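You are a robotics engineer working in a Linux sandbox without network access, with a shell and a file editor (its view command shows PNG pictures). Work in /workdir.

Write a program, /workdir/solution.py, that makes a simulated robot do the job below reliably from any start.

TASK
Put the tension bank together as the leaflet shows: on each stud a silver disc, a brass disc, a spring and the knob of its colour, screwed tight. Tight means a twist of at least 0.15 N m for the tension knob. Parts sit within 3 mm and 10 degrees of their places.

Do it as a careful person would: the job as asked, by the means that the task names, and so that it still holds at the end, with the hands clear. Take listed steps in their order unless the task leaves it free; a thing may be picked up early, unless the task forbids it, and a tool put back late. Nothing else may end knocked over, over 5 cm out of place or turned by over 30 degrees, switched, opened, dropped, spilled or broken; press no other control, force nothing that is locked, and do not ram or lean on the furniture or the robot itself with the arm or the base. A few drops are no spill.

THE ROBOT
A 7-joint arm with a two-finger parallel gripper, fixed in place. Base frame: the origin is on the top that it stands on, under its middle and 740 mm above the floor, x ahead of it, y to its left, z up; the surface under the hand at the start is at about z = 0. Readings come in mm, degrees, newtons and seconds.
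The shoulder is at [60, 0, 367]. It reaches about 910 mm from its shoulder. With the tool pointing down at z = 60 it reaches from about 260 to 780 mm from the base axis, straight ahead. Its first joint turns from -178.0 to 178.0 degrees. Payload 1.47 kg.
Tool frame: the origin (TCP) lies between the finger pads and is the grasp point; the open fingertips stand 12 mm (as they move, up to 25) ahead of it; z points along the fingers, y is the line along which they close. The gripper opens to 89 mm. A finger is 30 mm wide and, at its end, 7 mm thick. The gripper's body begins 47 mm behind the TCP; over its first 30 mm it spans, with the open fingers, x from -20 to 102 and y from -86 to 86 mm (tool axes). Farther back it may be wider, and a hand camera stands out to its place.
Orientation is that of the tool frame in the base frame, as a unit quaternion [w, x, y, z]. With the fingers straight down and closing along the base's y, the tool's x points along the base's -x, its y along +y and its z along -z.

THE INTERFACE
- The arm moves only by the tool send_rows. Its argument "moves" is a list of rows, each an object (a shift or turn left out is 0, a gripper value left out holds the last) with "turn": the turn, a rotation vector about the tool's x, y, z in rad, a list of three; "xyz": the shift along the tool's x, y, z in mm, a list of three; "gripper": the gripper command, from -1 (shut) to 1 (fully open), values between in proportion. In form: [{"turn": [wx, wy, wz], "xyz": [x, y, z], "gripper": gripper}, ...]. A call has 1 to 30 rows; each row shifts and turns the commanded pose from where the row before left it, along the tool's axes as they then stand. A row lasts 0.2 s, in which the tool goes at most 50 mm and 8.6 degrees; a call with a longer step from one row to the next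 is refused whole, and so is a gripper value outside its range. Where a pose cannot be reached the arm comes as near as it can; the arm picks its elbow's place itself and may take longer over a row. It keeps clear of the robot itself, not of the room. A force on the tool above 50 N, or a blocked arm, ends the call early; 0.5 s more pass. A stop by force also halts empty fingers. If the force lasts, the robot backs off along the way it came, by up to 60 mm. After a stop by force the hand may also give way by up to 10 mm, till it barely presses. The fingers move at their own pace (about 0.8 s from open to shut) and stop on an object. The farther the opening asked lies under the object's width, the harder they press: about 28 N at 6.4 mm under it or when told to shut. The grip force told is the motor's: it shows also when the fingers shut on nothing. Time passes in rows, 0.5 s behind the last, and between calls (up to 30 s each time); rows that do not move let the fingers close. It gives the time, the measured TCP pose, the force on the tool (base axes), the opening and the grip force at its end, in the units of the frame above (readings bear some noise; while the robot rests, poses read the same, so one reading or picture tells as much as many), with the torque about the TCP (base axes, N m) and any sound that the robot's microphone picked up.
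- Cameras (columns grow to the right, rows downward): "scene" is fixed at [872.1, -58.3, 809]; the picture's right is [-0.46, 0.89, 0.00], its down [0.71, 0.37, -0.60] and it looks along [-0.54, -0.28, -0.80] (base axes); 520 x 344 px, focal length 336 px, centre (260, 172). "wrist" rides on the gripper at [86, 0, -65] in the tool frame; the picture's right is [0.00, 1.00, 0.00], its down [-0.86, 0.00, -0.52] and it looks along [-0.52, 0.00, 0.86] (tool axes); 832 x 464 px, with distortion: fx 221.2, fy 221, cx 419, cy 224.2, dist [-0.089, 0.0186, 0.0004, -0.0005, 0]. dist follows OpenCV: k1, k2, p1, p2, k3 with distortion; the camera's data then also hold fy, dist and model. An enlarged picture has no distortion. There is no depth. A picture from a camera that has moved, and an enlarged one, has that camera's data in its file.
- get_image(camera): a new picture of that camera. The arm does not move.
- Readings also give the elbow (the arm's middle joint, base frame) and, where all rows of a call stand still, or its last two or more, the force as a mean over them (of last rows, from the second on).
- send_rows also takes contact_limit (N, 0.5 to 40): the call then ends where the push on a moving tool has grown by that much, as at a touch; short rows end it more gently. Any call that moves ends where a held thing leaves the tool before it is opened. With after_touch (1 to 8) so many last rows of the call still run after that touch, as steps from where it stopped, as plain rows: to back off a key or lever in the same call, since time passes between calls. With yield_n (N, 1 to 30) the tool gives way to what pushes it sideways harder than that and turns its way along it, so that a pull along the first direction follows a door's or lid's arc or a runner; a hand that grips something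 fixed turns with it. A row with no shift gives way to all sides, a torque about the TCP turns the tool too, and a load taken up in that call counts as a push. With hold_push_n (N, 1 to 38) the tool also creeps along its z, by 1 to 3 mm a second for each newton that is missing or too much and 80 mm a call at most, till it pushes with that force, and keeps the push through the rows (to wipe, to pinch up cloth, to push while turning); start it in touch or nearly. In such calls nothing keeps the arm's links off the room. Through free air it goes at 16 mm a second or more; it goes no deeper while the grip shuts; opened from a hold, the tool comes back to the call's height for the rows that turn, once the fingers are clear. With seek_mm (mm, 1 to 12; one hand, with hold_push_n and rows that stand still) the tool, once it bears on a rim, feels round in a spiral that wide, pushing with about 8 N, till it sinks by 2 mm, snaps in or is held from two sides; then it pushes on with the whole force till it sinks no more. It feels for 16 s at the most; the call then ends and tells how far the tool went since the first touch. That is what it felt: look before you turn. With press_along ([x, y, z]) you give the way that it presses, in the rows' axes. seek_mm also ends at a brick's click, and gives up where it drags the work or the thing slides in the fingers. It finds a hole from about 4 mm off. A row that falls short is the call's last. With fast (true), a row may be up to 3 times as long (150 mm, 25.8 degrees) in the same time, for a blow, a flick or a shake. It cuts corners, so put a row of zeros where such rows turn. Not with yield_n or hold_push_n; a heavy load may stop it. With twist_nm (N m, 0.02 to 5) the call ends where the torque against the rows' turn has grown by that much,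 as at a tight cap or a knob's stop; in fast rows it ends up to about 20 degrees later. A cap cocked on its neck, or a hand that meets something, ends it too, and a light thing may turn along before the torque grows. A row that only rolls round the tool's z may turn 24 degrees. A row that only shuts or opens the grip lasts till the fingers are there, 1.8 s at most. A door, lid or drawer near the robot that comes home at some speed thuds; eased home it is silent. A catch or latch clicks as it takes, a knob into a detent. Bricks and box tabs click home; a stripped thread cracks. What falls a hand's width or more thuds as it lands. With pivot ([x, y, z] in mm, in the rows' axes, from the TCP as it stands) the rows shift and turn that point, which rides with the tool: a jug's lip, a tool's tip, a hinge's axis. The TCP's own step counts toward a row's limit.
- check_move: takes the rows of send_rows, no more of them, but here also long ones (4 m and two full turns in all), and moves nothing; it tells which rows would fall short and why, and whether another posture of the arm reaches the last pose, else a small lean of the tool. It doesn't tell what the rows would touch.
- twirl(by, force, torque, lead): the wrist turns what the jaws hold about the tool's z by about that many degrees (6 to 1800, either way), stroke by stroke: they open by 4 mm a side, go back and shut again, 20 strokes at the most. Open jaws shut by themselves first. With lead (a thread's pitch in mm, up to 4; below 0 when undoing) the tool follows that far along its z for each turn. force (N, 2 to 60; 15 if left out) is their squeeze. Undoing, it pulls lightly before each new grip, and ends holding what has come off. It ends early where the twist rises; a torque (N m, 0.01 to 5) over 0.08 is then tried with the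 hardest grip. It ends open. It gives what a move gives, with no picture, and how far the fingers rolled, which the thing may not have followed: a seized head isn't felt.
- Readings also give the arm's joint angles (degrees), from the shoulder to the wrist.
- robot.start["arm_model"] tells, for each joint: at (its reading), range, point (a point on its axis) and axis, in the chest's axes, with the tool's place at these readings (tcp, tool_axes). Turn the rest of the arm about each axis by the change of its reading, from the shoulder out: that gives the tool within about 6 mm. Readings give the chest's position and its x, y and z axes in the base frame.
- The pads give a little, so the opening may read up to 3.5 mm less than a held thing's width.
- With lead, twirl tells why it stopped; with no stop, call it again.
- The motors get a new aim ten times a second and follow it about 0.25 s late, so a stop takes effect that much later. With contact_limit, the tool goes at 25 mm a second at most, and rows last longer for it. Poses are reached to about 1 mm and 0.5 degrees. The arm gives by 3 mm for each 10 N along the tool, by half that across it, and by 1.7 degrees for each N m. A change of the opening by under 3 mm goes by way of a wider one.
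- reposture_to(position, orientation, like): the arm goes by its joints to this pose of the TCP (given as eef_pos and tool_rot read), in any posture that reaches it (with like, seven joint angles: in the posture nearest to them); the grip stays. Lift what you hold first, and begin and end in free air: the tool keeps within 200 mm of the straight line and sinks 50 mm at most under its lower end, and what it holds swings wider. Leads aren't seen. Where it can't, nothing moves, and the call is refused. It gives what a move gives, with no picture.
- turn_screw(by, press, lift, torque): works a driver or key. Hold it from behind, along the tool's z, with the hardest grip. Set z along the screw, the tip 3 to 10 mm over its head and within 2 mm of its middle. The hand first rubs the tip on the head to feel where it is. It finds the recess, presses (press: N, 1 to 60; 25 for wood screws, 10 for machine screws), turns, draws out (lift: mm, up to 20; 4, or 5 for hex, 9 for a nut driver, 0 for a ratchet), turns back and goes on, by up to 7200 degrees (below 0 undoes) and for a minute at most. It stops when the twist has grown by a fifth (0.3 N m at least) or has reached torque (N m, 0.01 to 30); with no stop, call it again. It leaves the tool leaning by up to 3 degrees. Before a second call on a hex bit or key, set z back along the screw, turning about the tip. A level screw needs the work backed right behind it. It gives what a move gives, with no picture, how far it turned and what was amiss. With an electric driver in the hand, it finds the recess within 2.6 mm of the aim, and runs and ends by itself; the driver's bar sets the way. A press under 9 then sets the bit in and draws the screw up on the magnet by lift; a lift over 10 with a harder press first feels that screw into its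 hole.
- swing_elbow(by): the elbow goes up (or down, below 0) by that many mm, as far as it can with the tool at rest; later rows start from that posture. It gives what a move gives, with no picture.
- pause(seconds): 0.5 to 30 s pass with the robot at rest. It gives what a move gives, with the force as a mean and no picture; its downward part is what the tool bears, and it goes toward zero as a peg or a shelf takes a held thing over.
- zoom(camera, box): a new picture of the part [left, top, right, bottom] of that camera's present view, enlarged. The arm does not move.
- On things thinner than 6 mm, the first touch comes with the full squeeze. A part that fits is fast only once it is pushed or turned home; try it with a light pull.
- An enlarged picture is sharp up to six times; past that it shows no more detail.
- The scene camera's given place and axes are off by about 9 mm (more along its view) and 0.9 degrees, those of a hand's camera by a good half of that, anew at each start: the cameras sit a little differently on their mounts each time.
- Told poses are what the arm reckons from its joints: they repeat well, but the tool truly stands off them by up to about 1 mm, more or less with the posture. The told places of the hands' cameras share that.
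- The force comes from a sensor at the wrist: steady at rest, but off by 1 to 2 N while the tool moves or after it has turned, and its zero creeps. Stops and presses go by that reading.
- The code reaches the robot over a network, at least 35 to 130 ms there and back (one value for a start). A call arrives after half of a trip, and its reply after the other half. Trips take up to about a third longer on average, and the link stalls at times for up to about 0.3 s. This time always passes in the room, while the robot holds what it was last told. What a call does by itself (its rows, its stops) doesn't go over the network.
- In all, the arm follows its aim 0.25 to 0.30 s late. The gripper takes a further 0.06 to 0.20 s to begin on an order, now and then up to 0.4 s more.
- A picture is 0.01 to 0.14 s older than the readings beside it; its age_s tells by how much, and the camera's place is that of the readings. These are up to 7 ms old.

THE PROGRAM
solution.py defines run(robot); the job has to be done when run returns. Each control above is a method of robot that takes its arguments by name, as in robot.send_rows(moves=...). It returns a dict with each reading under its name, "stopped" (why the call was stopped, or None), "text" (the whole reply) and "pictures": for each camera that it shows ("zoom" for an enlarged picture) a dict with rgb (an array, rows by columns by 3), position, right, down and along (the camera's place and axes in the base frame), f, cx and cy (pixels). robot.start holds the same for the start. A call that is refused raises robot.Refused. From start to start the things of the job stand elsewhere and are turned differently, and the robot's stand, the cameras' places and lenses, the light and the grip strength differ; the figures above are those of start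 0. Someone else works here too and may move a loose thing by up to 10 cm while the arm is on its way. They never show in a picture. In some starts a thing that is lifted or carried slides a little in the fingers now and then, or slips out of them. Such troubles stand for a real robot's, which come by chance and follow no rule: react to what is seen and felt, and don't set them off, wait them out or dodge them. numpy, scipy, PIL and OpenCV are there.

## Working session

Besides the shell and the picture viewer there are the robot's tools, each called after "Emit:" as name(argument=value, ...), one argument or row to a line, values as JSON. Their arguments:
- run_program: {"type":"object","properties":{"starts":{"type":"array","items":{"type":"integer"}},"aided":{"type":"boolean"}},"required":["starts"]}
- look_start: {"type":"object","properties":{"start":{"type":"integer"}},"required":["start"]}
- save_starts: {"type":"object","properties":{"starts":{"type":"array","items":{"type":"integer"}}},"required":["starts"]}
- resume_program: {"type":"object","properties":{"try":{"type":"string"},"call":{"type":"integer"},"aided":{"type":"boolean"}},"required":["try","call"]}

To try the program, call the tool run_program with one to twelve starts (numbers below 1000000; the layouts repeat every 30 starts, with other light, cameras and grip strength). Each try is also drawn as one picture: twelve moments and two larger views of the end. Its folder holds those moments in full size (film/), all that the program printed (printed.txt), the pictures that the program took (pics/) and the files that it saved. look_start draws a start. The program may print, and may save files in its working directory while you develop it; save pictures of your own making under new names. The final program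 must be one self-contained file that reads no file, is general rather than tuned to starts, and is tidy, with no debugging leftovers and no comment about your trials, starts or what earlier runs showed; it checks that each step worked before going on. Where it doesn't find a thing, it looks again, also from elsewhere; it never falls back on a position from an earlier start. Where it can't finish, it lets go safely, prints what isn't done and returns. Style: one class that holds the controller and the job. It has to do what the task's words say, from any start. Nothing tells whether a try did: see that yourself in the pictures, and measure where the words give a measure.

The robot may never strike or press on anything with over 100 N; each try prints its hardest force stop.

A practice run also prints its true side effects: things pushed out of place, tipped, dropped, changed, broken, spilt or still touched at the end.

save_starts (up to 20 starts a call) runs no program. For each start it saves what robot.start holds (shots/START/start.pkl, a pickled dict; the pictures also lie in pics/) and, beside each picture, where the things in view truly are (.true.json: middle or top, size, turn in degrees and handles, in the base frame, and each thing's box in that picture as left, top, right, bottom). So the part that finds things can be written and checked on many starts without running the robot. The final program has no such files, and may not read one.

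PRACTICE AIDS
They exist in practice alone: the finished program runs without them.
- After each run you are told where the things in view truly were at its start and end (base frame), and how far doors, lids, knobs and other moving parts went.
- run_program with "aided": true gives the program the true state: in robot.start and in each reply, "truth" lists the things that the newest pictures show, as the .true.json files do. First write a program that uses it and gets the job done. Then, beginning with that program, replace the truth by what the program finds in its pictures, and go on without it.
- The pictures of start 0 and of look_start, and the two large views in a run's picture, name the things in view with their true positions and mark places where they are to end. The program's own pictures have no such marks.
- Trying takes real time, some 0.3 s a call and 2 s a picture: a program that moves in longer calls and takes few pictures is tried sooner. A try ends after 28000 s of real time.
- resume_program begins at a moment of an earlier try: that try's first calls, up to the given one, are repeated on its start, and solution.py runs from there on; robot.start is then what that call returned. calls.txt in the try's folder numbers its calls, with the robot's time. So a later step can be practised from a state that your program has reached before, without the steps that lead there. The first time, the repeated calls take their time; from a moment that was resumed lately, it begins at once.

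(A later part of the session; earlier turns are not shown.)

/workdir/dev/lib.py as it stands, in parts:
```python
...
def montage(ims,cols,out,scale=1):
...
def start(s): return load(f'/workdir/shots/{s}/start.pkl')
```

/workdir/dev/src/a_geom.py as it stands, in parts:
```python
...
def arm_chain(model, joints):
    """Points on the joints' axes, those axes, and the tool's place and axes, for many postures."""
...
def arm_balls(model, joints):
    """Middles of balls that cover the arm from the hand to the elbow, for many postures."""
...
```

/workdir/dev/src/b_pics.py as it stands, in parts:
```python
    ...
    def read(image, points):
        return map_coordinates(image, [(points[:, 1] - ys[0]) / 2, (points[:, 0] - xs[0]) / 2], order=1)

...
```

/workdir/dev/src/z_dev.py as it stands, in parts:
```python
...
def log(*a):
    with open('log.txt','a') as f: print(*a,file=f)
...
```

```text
Setback: a move ended early (stopped in row 12: the arm was blocked (hand on something outside); the commanded pose is now the measured one)
Setback: a move ended early (stopped in row 11: the arm was blocked (hand on something outside); the commanded pose is now the measured one)
Setback: a move ended early (stopped in row 12: the arm was blocked (hand on something outside); the commanded pose is now the measured one)
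Setback: a move ended early (stopped in row 11: the arm was blocked (hand on something outside); the commanded pose is now the measured one)
Setback: a move ended early (stopped in row 12: the arm was blocked (hand on something outside); the commanded pose is now the measured one)
Setback: a move ended early (stopped in row 12: the arm was blocked (hand on something outside); the commanded pose is now the measured one)
Setback: a move ended early (stopped in row 12: the arm was blocked (hand on something outside); the commanded pose is now the measured one)
Setback: a move ended early (stopped in row 11: the arm was blocked (hand on something outside); the commanded pose is now the measured one)
Setback: a move ended early (stopped in row 12: the arm was blocked (hand on something outside); the commanded pose is now the measured one)
ABORTED

start 15: the program ran to its end; ended at 331 s after 248 calls; force stops 0; side effects: tension lower3 is still touched; tension spring2 is still touched; picture: runs/017_start15/film.png
truly, at the start (base frame, mm): lower tension disc middle [250.0, 420.0, 19.0], turned 0.0 degrees; upper tension disc middle [640.0, 420.0, 19.0], turned 0.0 degrees; cone spring middle [134.0, 444.0, 16.0], turned 179.0 degrees; lower tension disc middle [185.0, 420.0, 19.0], turned 0.0 degrees; upper tension disc middle [705.0, 420.0, 19.0], turned 0.0 degrees; cone spring middle [326.0, 452.0, 16.0], turned -87.0 degrees; lower tension disc middle [250.0, 355.0, 19.0], turned 0.0 degrees; upper tension disc middle [640.0, 355.0, 19.0], turned 0.0 degrees; cone spring middle [362.0, 133.0, 8.0], turned -140.0 degrees; lower tension disc middle [185.0, 355.0, 19.0], turned 0.0 degrees; upper tension disc middle [705.0, 355.0, 19.0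], turned 0.0 degrees; cone spring middle [135.0, 480.0, 8.0], turned 104.0 degrees; tension knob middle [660.0, 106.0, 8.0], turned 63.0 degrees; tension knob middle [568.0, 151.0, 16.0], turned -167.0 degrees; tension knob middle [524.0, 213.0, 16.0], turned 110.0 degrees; tension knob middle [689.0, 272.0, 16.0], turned -68.0 degrees
truly, at the end (base frame, mm): lower tension disc middle [250.0, 420.0, 19.0], turned 0.0 degrees; upper tension disc middle [640.0, 420.0, 19.0], turned 0.0 degrees; cone spring middle [134.0, 444.0, 16.0], turned 179.0 degrees; lower tension disc middle [348.0, 335.0, 31.0], turned -28.0 degrees; upper tension disc middle [705.0, 420.0, 19.0], turned 0.0 degrees; cone spring middle [326.0, 452.0, 16.0], turned -87.0 degrees; lower tension disc middle [250.0, 355.0, 19.0], turned 0.0 degrees; upper tension disc middle [640.0, 355.0, 19.0], turned 0.0 degrees; lower tension disc middle [625.0, 215.0, 67.0], turned -21.0 degrees; upper tension disc middle [705.0, 355.0, 19.0], turned 0.0 degrees; cone spring middle [135.0, 480.0, 8.0], turned 104.0 degrees; tension knob middle [660.0, 106.0, 8.0], turned 63.0 degrees; tension knob middle [568.0, 151.0, 16.0], turned -167.0 degrees; tension knob middle [524.0, 213.0, 16.0], turned 110.0 degrees; tension knob middle [689.0, 272.0, 16.0], turned -68.0 degrees; tension bank board middle [445.0, 305.0, 10.0], turned 0.0 degrees
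ed in row 7: the arm was blocked (hand on something outside); the commanded pose is now the measured one)
Setback: a move ended early (stopped in row 7: the arm was blocked (hand on something outside); the commanded pose is now the measured one)
Setback: a move ended early (stopped in row 7: the arm was blocked (hand on something outside); the commanded pose is now the measured one)
Setback: a move ended early (stopped in row 7: the arm was blocked (hand on something outside); the commanded pose is now the measured one)
Setback: a move ended early (stopped in row 3: the held thing left the tool; the commanded pose is now the measured one)
Setback: a move ended early (stopped in row 7: the arm was blocked (hand on something outside); the commanded pose is now the measured one)
Setback: a move ended early (stopped in row 3: the held thing left the tool; the commanded pose is now the measured one)
Setback: found no way to take a silver disc
Setback: a move ended early (stopped in row 8: the arm was blocked (hand on something outside); the commanded pose is now the measured one)
Setback: a move ended early (stopped in row 8: the arm was blocked (hand on something outside); the commanded pose is now the measured one)
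Setback: a move ended early (stopped in row 9: the arm was blocked (hand on something outside); the commanded pose is now the measured one)
Setback: a move ended early (stopped in row 8: the arm was blocked (hand on something outside); the commanded pose is now the measured one)
Setback: a move ended early (stopped in row 8: the arm was blocked (hand on something outside); the commanded pose is now the measured one)
Setback: a move ended early (stopped in row 8: the arm was blocked (hand on something outside); the commanded pose is now the measured one)
Setback: a move ended early (stopped in row 9: the arm was blocked (hand on something outside); the commanded pose is now the measured one)
Setback: a move ended early (stopped in row 8: the arm was blocked (hand on something outside); the commanded pose is now the measured one)
Setback: a move ended early (stopped in row 9: the arm was blocked (hand on something outside); the commanded pose is now the measured one)
Setback: a move ended early (stopped in row 8: the arm was blocked (hand on something outside); the commanded pose is now the measured one)
Setback: a move ended early (stopped in row 9: the arm was blocked (hand on something outside); the commanded pose is now the measured one)
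ABORTED
```

```bash
cd /workdir; export OMP_NUM_THREADS=1 OPENBLAS_NUM_THREADS=1; for s in 29 4 6 7 8 13 15; do echo == $s; grep -B3 -m1 'was blocked' runs/017_start$s/log.txt | cut -c1-180; done; cat > /tmp/a.py <<'E'
exec(open('dev/dl.py').read())
import re
for s in (29,4,6,7,8,13,15):
    l=[l for l in open('runs/017_start%d/log.txt'%s) if 'was blocked' in l][0]
    q=np.array(re.search(r'q \[([^]]*)\]',l).group(1).split(),float)[None]; m=lib.start(s)['arm_model']
    pts,ax,at,tool=arm_chain(m,q); b=arm_balls(m,q)[0]
    print(s,'tilt %.0f'%np.degrees(np.arctan2(tool[0,2,0],-tool[0,2,2])),at[0],'ball z',b[:,2].round(), 'j5,j7',pts[0,4],pts[0,6])
print((pts[0]-at[0])@tool[0])
E
python3 /tmp/a.py; ls runs/017_start6/film | tail -3
```

```text
== 29
  #47 reposture_to t78 r2.0 [395.0 328.9 159.8] q [54 10 -11 142 -33 10 56] w30.7 F [0.7 0.6 -0.4] 
  #48 reposture_to t81 r3.7 [586.1 236.3 119.7] q [24 62 0 125 -0 -82 -0] w30.7 F [0.6 0.4 0.2] 
  #50 send_rows t83 r1.3 [586.3 237.0 71.8] q [24 71 0 118 0 -84 -1] w30.7 F [0.4 0.7 0.1] 
  #51 send_rows t84 r2.6 [584.3 235.7 65.2] q [24 72 0 117 -0 -84 -1] w30.7 F [0.3 -0.5 -0.1] the wrist leant on something, up to 55 N | hardest press of base, trunk or arm so far:
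== 4
REFUSED reposture_to it found no way there; nothing moved
  #174 reposture_to t239 r5.1 [665.1 -237.4 119.9] q [-21 65 -0 111 0 -71 0] w30.8 F [-1.6 -0.6 -0.9] 
  #176 send_rows t241 r1.6 [663.6 -237.2 72.0] q [-21 73 -0 104 -0 -72 0] w30.8 F [-1.4 -0.5 -0.9] 
  #177 send_rows t243 r4.6 [661.7 -236.1 79.8] q [-21 72 -0 106 0 -72 0] w30.8 F [-0.1 -0.3 0.0] the forearm leant on something, up to 57 N | hardest press of base, trunk or arm so
== 6
  #243 reposture_to t332 r3.2 [612.2 -194.2 160.3] q [-9 27 -10 119 -13 17 36] w31.3 F [0.3 0.0 -0.2] 
  #244 reposture_to t335 r3.1 [589.7 -252.5 119.7] q [-25 62 -0 124 0 -80 1] w31.3 F [0.0 0.0 -0.3] 
  #246 send_rows t336 r1.3 [588.6 -253.4 71.5] q [-25 71 -1 116 0 -82 0] w31.3 F [0.2 0.2 -0.4] 
  #247 send_rows t339 r5.7 [588.9 -253.6 55.0] q [-25 74 -1 113 0 -82 0] w31.3 F [0.1 -0.1 -0.1] the wrist leant on something, up to 56 N | hardest press of base, trunk or arm so f
== 7
  #275 reposture_to t403 r2.3 [368.1 -283.9 160.1] q [-44 3 3 156 7 2 -8] w32.1 F [-0.9 -2.1 -0.1] 
  #276 reposture_to t405 r2.0 [574.9 -208.2 120.0] q [-22 61 -0 129 -0 -85 0] w32.1 F [0.1 -2.3 0.9] 
  #278 send_rows t407 r0.9 [574.7 -207.6 71.4] q [-22 71 -0 122 0 -87 0] w32.1 F [0.1 -2.5 1.1] 
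  #279 send_rows t410 r4.9 [575.3 -207.6 65.2] q [-22 72 -0 120 0 -87 0] w32.1 F [-0.2 -0.1 0.0] the forearm leant on something, up to 75 N | hardest press of base, trunk or arm so
== 8
  #220 reposture_to t311 r2.0 [638.5 268.1 160.2] q [12 36 11 100 17 32 -62] w31.5 F [0.0 0.7 -0.2] 
  #221 reposture_to t314 r2.8 [637.9 180.1 119.5] q [17 63 0 120 0 -78 -0] w31.5 F [0.8 0.6 -0.3] 
  #223 send_rows t316 r1.2 [638.0 180.6 72.3] q [17 72 0 112 0 -79 -0] w31.5 F [0.1 0.6 -0.3] 
  #224 send_rows t318 r4.7 [637.8 180.1 52.5] q [17 76 0 109 -0 -80 -0] w31.5 F [-0.2 -0.1 -0.1] the wrist leant on something, up to 54 N | hardest press of base, trunk or arm so f
== 13
  #50 reposture_to t76 r2.3 [444.5 300.7 159.8] q [49 13 -12 140 -20 8 36] w31.6 F [-0.6 0.8 0.1] 
  #51 reposture_to t78 r3.4 [634.6 179.4 120.2] q [17 62 0 120 -0 -78 -0] w31.6 F [-0.2 -0.5 0.3] 
  #53 send_rows t80 r1.3 [634.6 178.4 71.2] q [17 72 0 113 -0 -80 -0] w31.6 F [-0.2 -0.3 0.7] 
  #54 send_rows t82 r5.1 [635.0 178.8 50.2] q [17 76 0 109 -0 -80 -0] w31.6 F [0.0 -0.1 -0.2] the wrist leant on something, up to 58 N | hardest press of base, trunk or arm so far:
== 15
  #78 reposture_to t112 r2.2 [395.4 282.2 160.4] q [43 6 -4 152 -3 2 4] w31.6 F [-3.2 -2.6 0.9] 
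  #79 reposture_to t114 r2.0 [605.7 208.6 120.4] q [21 62 0 124 -0 -80 0] w31.6 F [-6.8 -3.8 2.1] 
  #81 send_rows t116 r1.2 [605.5 208.5 71.4] q [21 72 0 116 -0 -83 -0] w31.6 F [-6.8 -3.7 2.2] 
  #82 send_rows t117 r1.8 [606.4 209.0 64.2] q [21 73 0 115 -0 -83 -0] w31.6 F [0.1 -0.1 -0.1] the wrist leant on something, up to 71 N | hardest press of base, trunk or arm so far
29 tilt 75 [586.12 234.13  66.8 ] ball z [106. 115. 124. 133.  57.  99. 141. 183. 225. 267. 309. 351. 393.  57.  97. 136. 176. 408. 458.] j5,j7 [350.4  129.33  57.22] [453.91 175.34 105.57]
4 tilt 74 [ 659.84 -230.08   72.94] ball z [114. 124. 134. 143.  68. 110. 153. 195. 238. 280. 323. 365. 408.  68. 108. 148. 188. 408. 458.] j5,j7 [ 418.79 -137.7    67.98] [ 525.38 -178.57  114.27]
6 tilt 75 [ 590.8  -256.46   57.53] ball z [ 96. 105. 114. 123.  48.  90. 132. 175. 217. 259. 301. 343. 385.  49.  88. 128. 168. 397. 448.] j5,j7 [ 357.37 -146.3    47.98] [ 460.26 -194.03   96.28]
7 tilt 75 [ 576.9  -208.67   65.93] ball z [105. 114. 123. 132.  57.  98. 140. 181. 223. 264. 306. 348. 389.  57.  96. 135. 174. 408. 458.] j5,j7 [ 337.65 -112.14   56.51] [ 442.73 -154.55  104.79]
8 tilt 75 [636.05 176.03  48.59] ball z [ 87.  96. 105. 114.  39.  81. 124. 166. 208. 251. 293. 335. 378.  39.  79. 119. 159. 387. 438.] j5,j7 [389.26 100.73  38.98] [497.66 133.76  87.32]
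13 tilt 75 [636.2  176.13  48.4 ] ball z [ 87.  96. 105. 114.  39.  81. 124. 166. 208. 251. 293. 335. 378.  39.  79. 119. 159. 387. 438.] j5,j7 [389.39 100.66  38.96] [497.82 133.9   87.23]
15 tilt 75 [603.98 208.88  62.08] ball z [101. 110. 119. 128.  53.  95. 137. 179. 221. 263. 305. 347. 389.  53.  92. 132. 171. 402. 453.] j5,j7 [363.1  116.34  52.53] [468.91 157.01 100.87]
[[ 143.74    0.09 -641.76]
 [ 143.74    0.09 -641.76]
 [ 298.98    0.11 -393.26]
 [ 254.51    0.08 -365.41]
 [ -76.      0.08 -246.78]
 [ -76.      0.08 -246.78]
 [   0.03    0.03 -149.8 ]]
09_356s.png
10_440s.png
11_528s.png
```

```bash
cd /workdir; python3 - <<'E'
import sys; sys.path.insert(0,'dev')
import lib,glob,numpy as np
from PIL import Image
ims=[np.array(Image.open(sorted(glob.glob('runs/017_start%d/film/*scene*'%s) or glob.glob('runs/017_start%d/film/*'%s))[-1]).convert('RGB')) for s in (29,4,6,7)]
print([i.shape for i in ims]); lib.montage(ims,2,'dev/m.png',1.2)
E
```

```text
[(400, 640, 3), (400, 640, 3), (400, 640, 3), (400, 640, 3)]
```

View /workdir/dev/m.png

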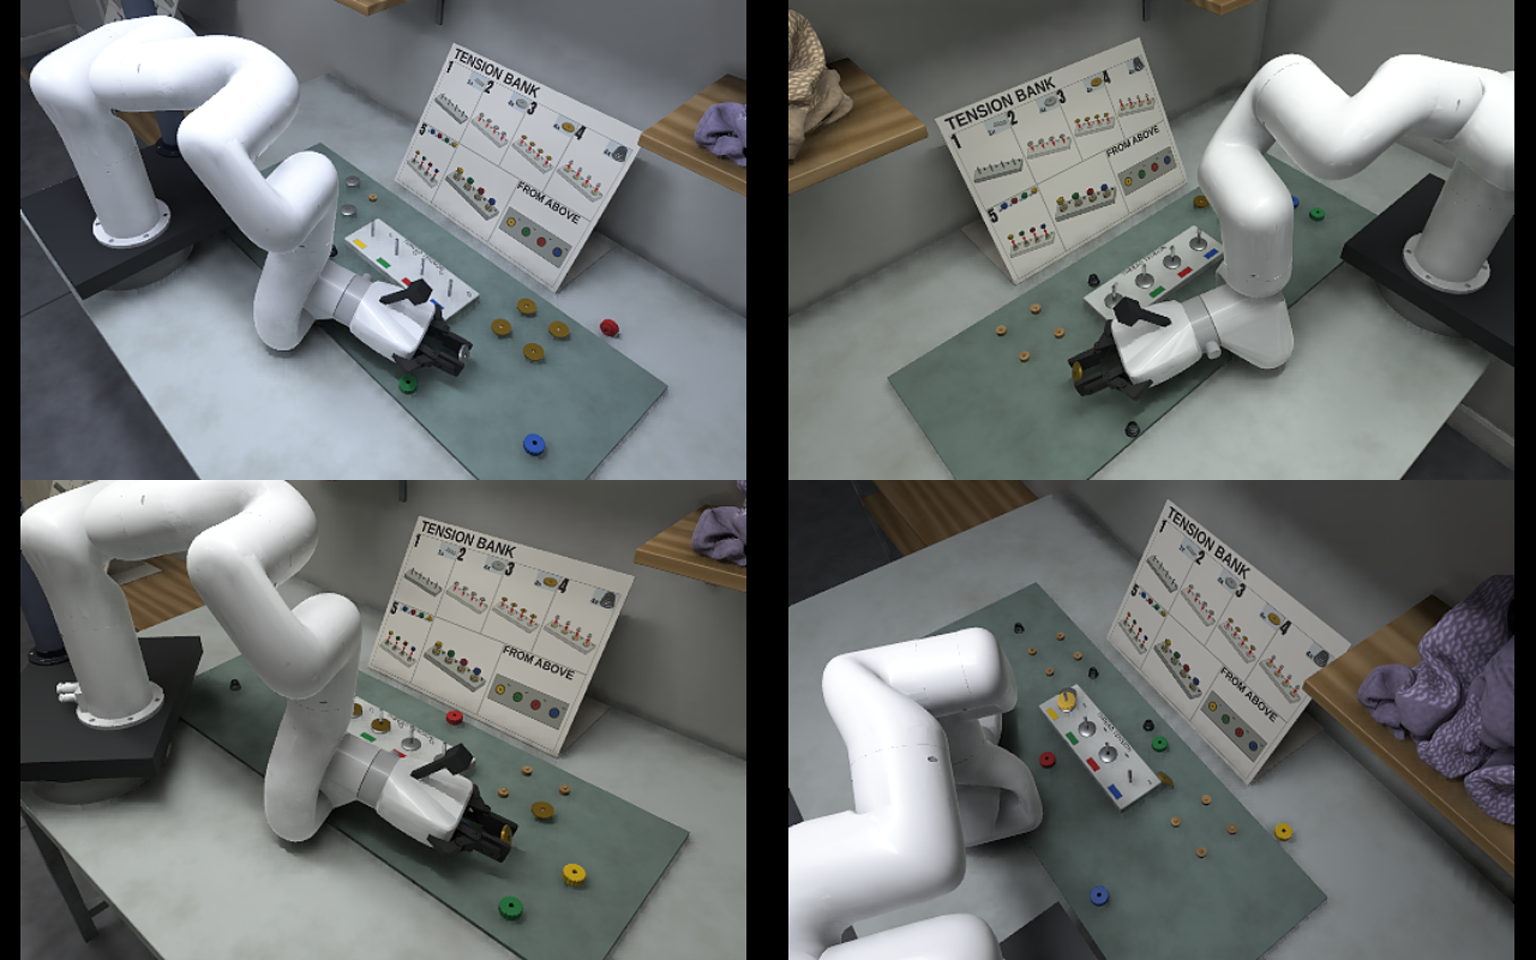

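```bash
cd /workdir && wc -l dev/src/*.py && cat dev/src/a_geom.py
```

```text
  221 dev/src/a_geom.py
  122 dev/src/b_pics.py
  138 dev/src/c_fit.py
   71 dev/src/d_find.py
  318 dev/src/e_class.py
  469 dev/src/f_job.py
   46 dev/src/z_data.py
   89 dev/src/z_dev.py
   85 dev/src/z_exp.py
 1559 total
"""Assemble the thread tension bank: two discs, a spring and a tight knob on each stud.

Lengths are in mm and angles in degrees. A tool pose is (x, y, z, heading, tilt) with the
closing line level: the heading is the side that the hand camera is on, and a positive
tilt lifts the camera. The bank's frame has its origin on the table under the plate's
middle, x from the yellow stud to the blue one and y toward the leaflet. The board's frame
is the bank's as first found; the mat, the pegs and the furniture are given in it.
"""
from itertools import islice
from types import SimpleNamespace as Record

import cv2
import numpy as np
from scipy.ndimage import map_coordinates
from scipy.optimize import least_squares
from scipy.spatial.transform import Rotation

UP = np.array([0.0, 0.0, 1.0])
SHOULDER = np.array([60.0, 0.0, 367.0])
JOINT_RANGES = ((-160, 160), (-70, 112), (-60, 60), (33, 177), (-85, 85), (-88, 170), (-160, 160))
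ARM_RADIUS = 48.0
ROBOT_STAND = (-145, 145, -145, 225, -50, 105)
ROBOT_POSTS = (((60, 0), 75, 400), ((-100, 170), 60, 2000))
TRAVEL_HEIGHT, HOVER = 120.0, 105.0
SQUARE = 0.16  # the most of a part's axis that may lie along the closing line in a true grasp

COLOURS = ("yellow", "green", "red", "blue")
STUD_X = (-97.5, -32.5, 32.5, 97.5)
MAT_TOP, PEG_TOP, PLATE_TOP, STUD_TOP, THREAD_START = 8.0, 16.0, 28.0, 67.0, 60.0
MAT = (-430, 430, -190, 130, -50, MAT_TOP)
PLATE = (-130, 130, -42.5, 42.5, -50, PLATE_TOP)
PEGS = np.array([[x, y, 0.0] for x in (-260, -195, 195, 260) for y in (20, 85)])
SHELF = (235, 2000, 140, 2000, 325, 2000)
WALL = (-2000, 2000, 375, 2000, -50, 2000)
GUIDES = np.array([[x + 22, 24.0, PLATE_TOP] for x in STUD_X])
LABELS = np.array([[x, -32.0, PLATE_TOP] for x in STUD_X])
LABEL_SIZE = (28.0, 12.0)
TIGHT = 0.15
LEAFLET_WIDTH, LEAFLET_LENGTH = 420.0, 297.0

# A profile lists (radius, height over the part's middle) from the lower lip of the hole,
# round the outside, to the upper lip. The pads take the part at the height "grip". Let go
# at a lean of up to "steady", it settles upright.
SILVER = Record(profile=[(3.2, -2.5), (16, -2.5), (16, 0.4), (3.2, 2.4)],
                radius=16, half=2.5, grip=-1.0, seat=28.0, steady=70, least_score=0.4)
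BRASS = Record(profile=[(3.2, -2.4), (16, -0.5), (16, 2.5), (3.2, 2.5)],
               radius=16, half=2.5, grip=1.0, seat=33.0, steady=70, least_score=0.5)
SPRING = Record(profile=[(9, -8), (10.4, -7.7), (6.7, 7.3), (5.4, 7.9)],
                radius=11, half=8, grip=-0.5, seat=38.0, steady=20, least_score=0.45)
KNOB = Record(profile=[(3.2, -8), (8, -8), (14, -3), (14, 7), (3.2, 8)],
              radius=14, half=8, grip=2.0, seat=54.0, steady=25, least_score=0.45)
DISCS = ("silver", "brass")
SHAPES = {"silver": SILVER, "brass": BRASS, "spring": SPRING, **dict.fromkeys(COLOURS, KNOB)}
NAMES = {"silver": "silver disc", "brass": "brass disc", "spring": "spring", **{c: f"{c} knob" for c in COLOURS}}


# ---------------------------------------------------------------- geometry

def unit(vectors):
    return vectors / np.maximum(np.linalg.norm(vectors, axis=-1, keepdims=True), 1e-9)


def dot(a, b):
    return np.sum(a * b, axis=-1, keepdims=True)


def wrap(angle):
    return (angle + 180.0) % 360.0 - 180.0


def angle_between(a, b):
    return float(np.degrees(np.arccos(np.clip(a @ b, -1, 1))))


def direction(vector):
    return np.degrees(np.arctan2(vector[..., 1], vector[..., 0]))


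def bearing(point):
    """Direction in which a point lies from the shoulder."""
    return direction(point[..., :3] - SHOULDER)


def turned(yaw):
    return Rotation.from_euler("z", yaw, degrees=True).as_matrix()


def leaning(yaw, lean):
    return Rotation.from_euler("xz", np.stack([-lean, yaw], -1), degrees=True).as_matrix()


def to_room(frame, points):
    return np.asarray(points, float) @ turned(frame.yaw).T + frame.origin


def to_frame(frame, points):
    return (points - frame.origin) @ turned(frame.yaw)


def top_of(kind):
    """The height that a part reaches on its stud; a knob's, before it is screwed down."""
    return (THREAD_START if kind in COLOURS else SHAPES[kind].seat) + 2 * SHAPES[kind].half


def table_of(*columns):
    """Every combination of the given values, as flat arrays."""
    return [grid.ravel().astype(float) for grid in np.meshgrid(*columns, indexing="ij")]


def tool_axes(heading, tilt):
    """The tool's x, y and z as the columns of a matrix, for one pose or for many."""
    h, t = np.broadcast_arrays(np.radians(heading), np.radians(tilt))
    x = np.stack([np.cos(h) * np.cos(t), np.sin(h) * np.cos(t), np.sin(t)], -1)
    y = np.stack([np.sin(h), -np.cos(h), 0 * h], -1)
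    return np.stack([x, y, np.cross(x, y)], -1)


def poses_with(tool_point, point, heading, tilt):
    """The poses that bring a point of the tool's frame to a point of the room."""
    offset = (tool_axes(heading, tilt) @ np.asarray(tool_point, float)[..., None])[..., 0]
    return np.column_stack([point - offset, heading, tilt])


def upright_tilt(held_axis):
    """The tilt at which a part stands upright, given its axis in the tool's frame."""
    return wrap(np.degrees(np.arctan2(held_axis[..., 0], -held_axis[..., 2])) - 14) + 14


def raised(pose, by):
    return pose + np.array([0, 0, by, 0, 0])


def aloft(poses):
    return np.maximum(poses, [-np.inf, -np.inf, TRAVEL_HEIGHT, -np.inf, -np.inf])


def between(first, last, step):
    """Poses along the straight line to the last one, no more than a row apart."""
    change = last - first
    change[3] = wrap(change[3])
    rows = max(np.linalg.norm(change[:3]) / step, np.linalg.norm(change[3:]) / 7.0, 1)
    return np.linspace(first, first + change, int(np.ceil(rows)) + 1)[1:]


def fingertip(width):
    """How far the fingertips stand ahead of the TCP at an opening."""
    return np.sqrt(55.0 ** 2 - ((width - 18) / 2) ** 2) - 30.0


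def hand_boxes(narrow, wide):
    """Boxes in the tool's frame round the hand, its fingers anywhere between two openings."""
    tip = fingertip(narrow)
    boxes = []
    for thick, low, high in ((7, tip - 17, tip), (14, tip - 48, tip - 17), (30, -47, tip - 44)):
        near, far = narrow / 2, wide / 2 + thick
        boxes += [(-15, 15, near, far, low, high), (-15, 15, -far, -near, low, high)]
    knuckles = 54 + 0.37 * wide
    return boxes + [(-18, 18, -knuckles, knuckles, -85, -43), (-27, 27, -52, 52, -75, -47),
                    (-38, 38, -52, 52, -150, -75), (-57, -30, -18, 18, -128, -76),
                    (35, 75, -16, 16, -125, -82), (68, 108, -16, 16, -92, -50)]


def box_points(box, spacing):
    """A grid of points over the faces of a box."""
    low, high = np.reshape(box, (3, 2)).T
    counts = np.ceil((high - low) / spacing).astype(int) + 1
    points = np.column_stack(table_of(*map(np.linspace, low, high, counts)))
    return points[np.any(np.isclose(points, low) | np.isclose(points, high), axis=1)]


def box_distance(points, box):
    low, high = np.reshape(box, (3, 2)).T
    beyond = np.maximum(low - points, points - high)
    return np.linalg.norm(np.maximum(beyond, 0), axis=-1) + np.minimum(beyond.max(-1), 0)


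def arm_chain(model, joints):
    """Points on the joints' axes, those axes, and the tool's place and axes, for many postures."""
    turn = np.tile(np.eye(3), (len(joints), 1, 1))
    shift = np.tile(SHOULDER * UP, (len(joints), 1))
    points, axes = [], []
    for point, axis, change in zip(model["point"], model["axis"], np.radians(joints - model["at"]).T):
        points.append(turn @ point + shift)
        axes.append(turn @ axis)
        turn = Rotation.from_rotvec(axes[-1] * change[:, None]).as_matrix() @ turn
        shift = points[-1] - turn @ point
    return np.stack(points, 1), np.stack(axes, 1), turn @ model["tcp"] + shift, turn @ np.transpose(model["tool_axes"])


def postures_for(model, poses):
    """Joint angles for poses, with the elbow up and the wrist unflipped, and which of them reach."""
    side = bearing(poses)
    twist, wanted = wrap(poses[:, 3] - side), tool_axes(poses[:, 3], poses[:, 4])
    joints = np.tile([0.0, 25, 0, 120, 0, 35, 0], (len(poses), 1))
    joints[:, [0, 5, 6]] += np.column_stack([side, -poses[:, 4] * np.cos(np.radians(twist)), -twist])
    plain = 1e-4 * np.array([0, 0, 2, 0, 1, 0, 0])
    for _ in range(30):
        points, axes, at, tool = arm_chain(model, joints)
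        miss = np.hstack([(poses[:, :3] - at) / 300, Rotation.from_matrix(wanted @ tool.swapaxes(1, 2)).as_rotvec()])
        slopes = np.concatenate([np.cross(axes, at[:, None] - points) / 300, axes], -1)
        steps = np.linalg.solve(slopes @ slopes.swapaxes(1, 2) + np.diag(plain + 3e-4),
                                slopes @ miss[..., None] - (plain * np.radians(joints))[..., None])[..., 0]
        joints += np.degrees(steps) / np.maximum(np.abs(steps).max(1, keepdims=True) / 0.25, 1)
    low, high = np.transpose(JOINT_RANGES)
    return joints, (np.abs(miss).max(1) < 3e-3) & ((joints > low) & (joints < high)).all(1)


def arm_balls(model, joints):
    """Middles of balls that cover the arm from the hand to the elbow, for many postures."""
    points, axes, _, tool = arm_chain(model, joints)
    wrist, flange, forearm, aside = points[:, 4], points[:, 6], axes[:, 4], axes[:, 5]
    spans = ((flange, flange - 105 * tool[..., 2], 4), (wrist, wrist - 340 * forearm, 9),
             (wrist - 50 * aside, wrist - 35 * aside - 120 * forearm, 4), (points[:, 3], points[:, 2], 2))
    return np.concatenate([np.linspace(*span, axis=1) for span in spans], 1)


def tool_reading(reply):
    w, x, y, z = reply["tool_rot"]
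    return np.array(reply["eef_pos"], float), Rotation.from_quat([x, y, z, w]).as_matrix()
```

```bash
cd /workdir && cat dev/src/e_class.py
```

```text
class Setback(RuntimeError):
    """A step did not work out; it may be tried again."""


class Missing(Setback):
    """A part is nowhere to be seen."""


class TensionBank:
    """The controller and the job."""

    def __init__(self, robot):
        self.robot = robot
        self.reply = robot.start
        self.arm = robot.start["arm_model"]
        self.adopt_reading()
        self.opening = robot.start["gripper_width"]
        camera = view_of(robot.start["pictures"]["wrist"])
        self.camera_origin = (camera.origin - self.aim) @ self.aim_axes
        self.camera_axes = self.aim_axes.T @ camera.axes
        self.lens = Record(focal=camera.focal, middle=camera.middle, size=camera.rgb.shape[1::-1])
        self.white = np.ones(3, np.float32)
        self.board = self.bank = None
        self.leaflet = Record(origin=np.array([0.0, 150.0, 0.0]), yaw=0.0, lean=27.0, width=620.0)
        self.parts = []
        self.stacks = [[] for _ in STUD_X]
        self.held = None

    # ------------------------------------------------------------ the work place

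    def stud(self, index, height):
        return to_room(self.bank, [STUD_X[index], 0, height])

    def ground(self, points):
        """Height of the table, the mat or the plate under points."""
        return np.max([box[5] * (box_distance(to_frame(frame, points) * [1, 1, 0], box) < 1.0)
                       for frame, box in ((self.board, MAT), (self.bank, PLATE))], 0)

    def support(self, kind, point):
        """Height of what a part at this point would rest on."""
        on_peg = np.linalg.norm((to_frame(self.board, point) - PEGS)[:, :2], axis=1).min() < 9
        return PEG_TOP if on_peg and kind in DISCS else float(self.ground(point))

    def furniture_distance(self, points):
        """Distance from the leaflet, the wall and its shelves, and the robot's own stand."""
        local = to_frame(self.board, points)
        sheet = (local - self.leaflet.origin) @ leaning(self.leaflet.yaw, self.leaflet.lean)
        half = self.leaflet.width / 2
        mirrored = np.abs(local) * [1, 0, 0] + local * [0, 1, 1]
        posts = [np.maximum(np.linalg.norm(points[..., :2] - place, axis=-1) - radius, points[..., 2] - top)
                 for place, radius, top in ROBOT_POSTS]
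        return np.min([box_distance(sheet, (-half, half, 0, 300, 0, LEAFLET_LENGTH)) - 4,
                       box_distance(mirrored, SHELF), box_distance(local, WALL),
                       box_distance(points, ROBOT_STAND), *posts], 0)

    def uprights(self, skip):
        """x, y, radius and top of the small things, but for the part or the stack's stud to skip."""
        things = [(*peg[:2], 9, 21) for peg in to_room(self.board, PEGS)]
        things += [(*guide[:2], 6, 38) for guide in to_room(self.bank, GUIDES)]
        for index, stack in enumerate(self.stacks):
            place = self.stud(index, 0)[:2]
            things += [(*place, SHAPES[kind].radius + 1.5, top_of(kind)) for kind in stack]
            if skip is not stack:
                things.append((*place, 8, STUD_TOP + 3))
        for part in self.parts:
            shape = SHAPES[part.kind]
            if part is not skip:
                level = abs(part.axis[2]) > 0.95
                things.append((*part.centre[:2], shape.radius + (2 if level else 4),
                               part.centre[2] + 2 + (shape.half if level else shape.radius)))
        return np.array(things, float)

    def hand_clearance(self, ats, axes, narrow, wide, skip=None):
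        """Least distance of the hand from the things round it, over places and axes of the tool."""
        boxes = hand_boxes(narrow, wide)
        across, sides, rises = table_of(np.arange(-15, 16, 5), [-1, 1], [5, 12, 20, 30])
        flanks = [across, sides * (wide / 2 + np.maximum(7 + 0.6 * rises, 13)), fingertip(wide) - rises]
        tips = np.vstack([np.column_stack(flanks), *(box_points(box, 5) for box in boxes[:2])])
        rest = np.vstack([box_points(box, 9 if k < 4 else 16) for k, box in enumerate(boxes[2:])])
        margins = np.r_[np.zeros(len(tips)), np.full(len(rest), 2.0)]
        hand = np.vstack([tips, rest]) @ axes.swapaxes(1, 2) + ats[:, None]
        least = (self.furniture_distance(hand) - margins).min()
        low = hand[..., 2] < 100
        if low.any():
            points, margins = hand[low], np.broadcast_to(margins, low.shape)[low]
            things = self.uprights(skip)
            aside = np.linalg.norm(points[:, None, :2] - things[:, :2], axis=-1) - things[:, 2]
            small = np.maximum(aside, points[:, 2:] - things[:, 3]).min(1)
            flat = np.min([box_distance(to_frame(self.board, points), MAT),
                           box_distance(to_frame(self.bank, points), PLATE), points[:, 2]], 0)
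            least = min(least, (np.minimum(small, flat - 1.0) - margins).min())
        return least

    def clearance(self, poses, narrow, wide, skip=None):
        poses = np.atleast_2d(poses)
        return self.hand_clearance(poses[:, :3], tool_axes(poses[:, 3], poses[:, 4]), narrow, wide, skip)

    def arm_clearance(self, joints):
        return self.furniture_distance(arm_balls(self.arm, joints)).min(1) - ARM_RADIUS

    def workable(self, poses):
        """Which poses the arm can take, and rise from to the height at which it travels."""
        joints, reached = postures_for(self.arm, np.vstack([poses, aloft(poses)]))
        return (reached & (self.arm_clearance(joints) > 0)).reshape(2, -1).all(0)

    # ------------------------------------------------------------ moving

    def adopt_reading(self):
        """Take the tool's pose as read for the pose that the next rows start from."""
        self.aim, self.aim_axes = tool_reading(self.reply)
        closing, camera = self.aim_axes[:, 1], self.aim_axes[:, 0]
        angles = np.arctan2([closing[0], camera[2]], [-closing[1], -self.aim_axes[2, 2]])
        self.pose = np.r_[self.aim, np.degrees(angles)]

    def rows_through(self, poses):
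        rows, at, axes = [], self.aim, self.aim_axes
        for pose in poses:
            next_axes = tool_axes(*pose[3:])
            rows.append({"xyz": ((pose[:3] - at) @ axes).tolist(),
                         "turn": Rotation.from_matrix(axes.T @ next_axes).as_rotvec().tolist()})
            at, axes = pose[:3], next_axes
        return rows

    def move(self, goal, step=40.0, touch=None):
        """Go straight to a pose. With touch, tell whether the way was free of contact."""
        poses = between(self.pose, goal, step)
        limit = {} if touch is None else {"contact_limit": touch}
        for first in range(0, len(poses), 28):
            share = poses[first:first + 28]
            self.reply = self.robot.send_rows(moves=self.rows_through(share) + [{}], **limit)
            at, axes = tool_reading(self.reply)
            stopped = self.reply["stopped"]
            if stopped or np.linalg.norm(at - share[-1, :3]) > 4 or "out of reach" in self.reply["text"]:
                self.adopt_reading()
                if touch is not None and stopped and "force on the tool changed" in stopped:
                    return False
                raise Setback(f"a move ended early ({stopped or 'it fell short'})")
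            self.pose = share[-1]
            wanted = tool_axes(*self.pose[3:])
            error = Rotation.from_matrix(wanted.T @ axes).as_rotvec()
            self.aim = self.pose[:3] + 0.3 * (at - self.pose[:3])
            self.aim_axes = wanted @ Rotation.from_rotvec(0.3 * error).as_matrix()
        return True

    def set_opening(self, width):
        self.opening = width
        self.reply = self.robot.send_rows(moves=[{"gripper": float(np.clip(width / 44.5 - 1, -1, 1))}])
        return self.reply["gripper_width"]

    def rise(self):
        if self.pose[2] < TRAVEL_HEIGHT - 3:
            self.move(aloft(self.pose))

    def route(self, goal, opening):
        """Poses and postures of a clear way by the joints to over a pose, or None."""
        first, last = self.pose.copy(), aloft(goal)
        for pose in (first, last):
            pose[3] = bearing(pose) + wrap(pose[3] - bearing(pose))
        front = to_room(self.board, [0, -60, 190])
        ways = [[last], [raised((first + last) / 2, 40), last], [np.r_[front, bearing(front), 0], last],
                [np.r_[front, first[3:]], np.r_[front, last[3:]], last], np.linspace(first, last, 4)[1:]]

        def room(joints):
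            return min(self.hand_clearance(*arm_chain(self.arm, joints)[2:], opening, opening),
                       self.arm_clearance(joints).min())

        present = np.array([self.reply["joint angles"]], float)
        needed = min(room(present), 1) - 1
        for way in ways:
            postures, reached = postures_for(self.arm, np.array(way))
            corners = np.vstack([present, postures])
            if reached.all() and all(room(np.linspace(a, b, int(np.abs(b - a).max() / 4) + 4)) >= needed
                                     for a, b in zip(corners, corners[1:])):
                return list(zip(way, postures))
        return None

    def travel(self, goal, opening):
        """Go up, across by the joints and down to a pose; tell whether there was a way."""
        self.rise()
        way = self.route(goal, opening)
        if way is None:
            return False
        for pose, posture in way:
            x, y, z, w = Rotation.from_matrix(tool_axes(*pose[3:])).as_quat().tolist()
            try:
                self.reply = self.robot.reposture_to(position=pose[:3].tolist(), orientation=[w, x, y, z],
                                                     like=posture.tolist())
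            except self.robot.Refused:
                return False
            self.adopt_reading()
            if self.reply["stopped"]:
                raise Setback(f"a move ended early ({self.reply['stopped']})")
        if goal[2] < self.pose[2] - 3:
            if not self.in_reach(goal):
                return False
            self.move(goal)
        return True

    def in_reach(self, goal):
        """Whether the robot finds the straight way from here to a pose in its reach."""
        rows = self.rows_through(between(self.pose, goal, 20.0))
        return "every row is in reach" in self.robot.check_move(moves=rows)["text"]

    # ------------------------------------------------------------ looking

    def look(self, centre=None, half=45.0):
        """A picture from the hand camera; with a centre, enlarged to show that much round it."""
        at, axes = tool_reading(self.reply)
        origin, camera_axes = at + axes @ self.camera_origin, axes @ self.camera_axes
        if centre is None:
            picture = self.robot.get_image(camera="wrist")["pictures"]["wrist"]
        else:
            local = (centre - origin) @ camera_axes
            size = np.array(self.lens.size, float)
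            rows = 2 * half * self.lens.focal[0] * np.linalg.norm(local) / local[2] ** 2
            extent = size * np.clip(rows / size[1], 1 / 6, 1)
            middle = local[:2] / local[2] * self.lens.focal + self.lens.middle
            corner = np.clip(middle - extent / 2, 0, size - extent)
            box = [int(value) for value in (*corner, *(corner + extent))]
            picture = self.robot.zoom(camera="wrist", box=box)["pictures"]["zoom"]
        view = view_of(picture)
        view.rgb /= self.white
        view.origin, view.axes, view.tool = origin, camera_axes, (at, axes)
        width = self.reply["gripper_width"]
        return masked(view, [box_points(box, 10) @ axes.T + at for box in hand_boxes(width - 1, width + 2)[:7]])

    def face(self, point, distance, twist=0.0, tilt=5.0):
        """Bring the hand camera to look at a point, as nearly in the wished way as can be."""
        twists, tilts, extra = table_of(np.arange(-180, 180, 15), np.arange(-30, 61, 10), [0, 50])
        cost = (twists / 50) ** 2 + (tilts / 15) ** 2 + extra / 25
        sight = np.array([-np.sin(np.radians(12)), 0, np.cos(np.radians(12))])
        poses = poses_with(self.camera_origin + (distance + extra)[:, None] * sight, point,
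                           bearing(point) + twist + twists, tilt + tilts)
        usable = self.workable(poses) & (poses[:, 2] > 95) & (poses[:, 4] < 66)
        width = max(self.opening, self.reply["gripper_width"])
        poses = poses[usable][np.argsort(cost[usable])]
        clear = (pose for pose in poses if self.clearance(pose, width, width) > 5)
        if not any(self.travel(pose, width) for pose in islice(clear, 12)):
            raise Setback("found no pose to look from")

    def find_bank(self):
        """Find the bank roughly: from where the hand is, from the scene camera, then by looking round."""
        def views():
            yield view_of(self.robot.start["pictures"]["wrist"])
            yield view_of(self.robot.start["pictures"]["scene"])
            side = bearing(self.pose)
            drawn_in = SHOULDER + turned(side) @ [330, 0, -60]
            self.move(np.r_[drawn_in, self.pose[3:]])
            yield view_of(self.robot.get_image(camera="scene")["pictures"]["scene"])
            for twist in np.copysign(1, wrap(self.pose[3] - side)) * np.array([120, 60, 0, -60, -120]):
                self.move(np.r_[drawn_in, side + twist, 15])
                yield self.look()

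        self.board = self.bank = next(filter(None, map(spot_bank, views())), None)
        if self.bank is None:
            raise Setback("did not find the bank")

    def calibrate(self):
        """Measure the bank's place, the hand camera's mount and its white from the labels."""
        self.face(to_room(self.bank, LABELS.mean(0)), 260)
        view = self.look()
        self.board = self.bank = rough = spot_bank(view) or self.bank
        plate = resample(view, to_room(rough, level_grid(np.arange(-110, 110), np.arange(-18, 30), PLATE_TOP)))[0]
        white = np.median(plate.reshape(-1, 3), 0) * self.white
        self.white = (white / white.mean()).astype(np.float32)
        sightings = []
        for x, twist, tilt, distance in ((0, 0, 0, 240), (-110, -100, 5, 170), (110, -60, 5, 170), (0, 0, 25, 170),
                                         (0, 0, -20, 170), (-110, 60, 5, 170), (110, 100, 5, 170)):
            self.face(to_room(rough, LABELS.mean(0) + [x, 0, 0]), distance, twist, tilt)
            view = self.look()
            sightings += [(*view.tool, unit(seen - view.origin) @ view.axes, LABELS[k])
                          for k, seen in spot_labels(view, rough, 2.8).items()]
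        if len(sightings) < 12:
            raise Setback("did not see enough of the bank's labels")
        ats, axes, rays, labels = map(np.array, zip(*sightings))

        def corrected(change):
            return (self.camera_origin + change[:3],
                    self.camera_axes @ Rotation.from_rotvec(change[3:6], degrees=True).as_matrix(),
                    Record(origin=rough.origin + [*change[6:8], 0], yaw=rough.yaw + change[8]))

        def misfit(change):
            camera_origin, camera_axes, bank = corrected(change)
            eyes, sights = ats + axes @ camera_origin, (axes @ (rays @ camera_axes.T)[..., None])[..., 0]
            hits = eyes + sights * (PLATE_TOP - eyes[:, 2:]) / sights[:, 2:]
            return np.r_[(hits - to_room(bank, labels))[:, :2].ravel(), 0.02 * change[:3], 0.2 * change[3:6]]

        solution = least_squares(misfit, np.zeros(9), loss="soft_l1", f_scale=0.4)
        if np.median(np.abs(solution.fun)) > 0.6:
            raise Setback("the sightings of the labels disagree")
        self.camera_origin, self.camera_axes, self.bank = corrected(solution.x)
        self.board = self.bank

    def follow_bank(self, view, index, slack=1.2):
        """Bring the place of the bank, which lies loose, up to date; tell whether a label shows."""
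        seen = spot_labels(view, self.bank, slack)
        if seen:
            yaw = self.bank.yaw
            if len(seen) > 1:
                turn = wrap(direction(seen[max(seen)] - seen[min(seen)]) - yaw)
                yaw += turn if abs(turn) > 0.8 / (max(seen) - min(seen)) else 0.0
            origins = [point - turned(yaw) @ LABELS[k] for k, point in seen.items()]
            weights = [0.25 ** abs(k - index) for k in seen]
            self.bank = Record(origin=np.average(origins, 0, weights), yaw=yaw)
        return bool(seen)

    def refind_bank(self, index):
        """Go and look at the labels, for when they do not show from over a stud."""
        for distance, twist in ((190, 0), (280, 45), (280, -45)):
            self.face(to_room(self.bank, LABELS[index]), distance, twist, tilt=-10)
            rough = spot_bank(self.look())
            if rough and np.abs(to_room(rough, LABELS) - to_room(self.bank, LABELS)).max() > 6:
                self.bank = rough
            elif self.follow_bank(self.look(to_room(self.bank, LABELS[index]), 80), index, slack=2.0):
                return
        raise Setback("cannot see where the bank is")
```

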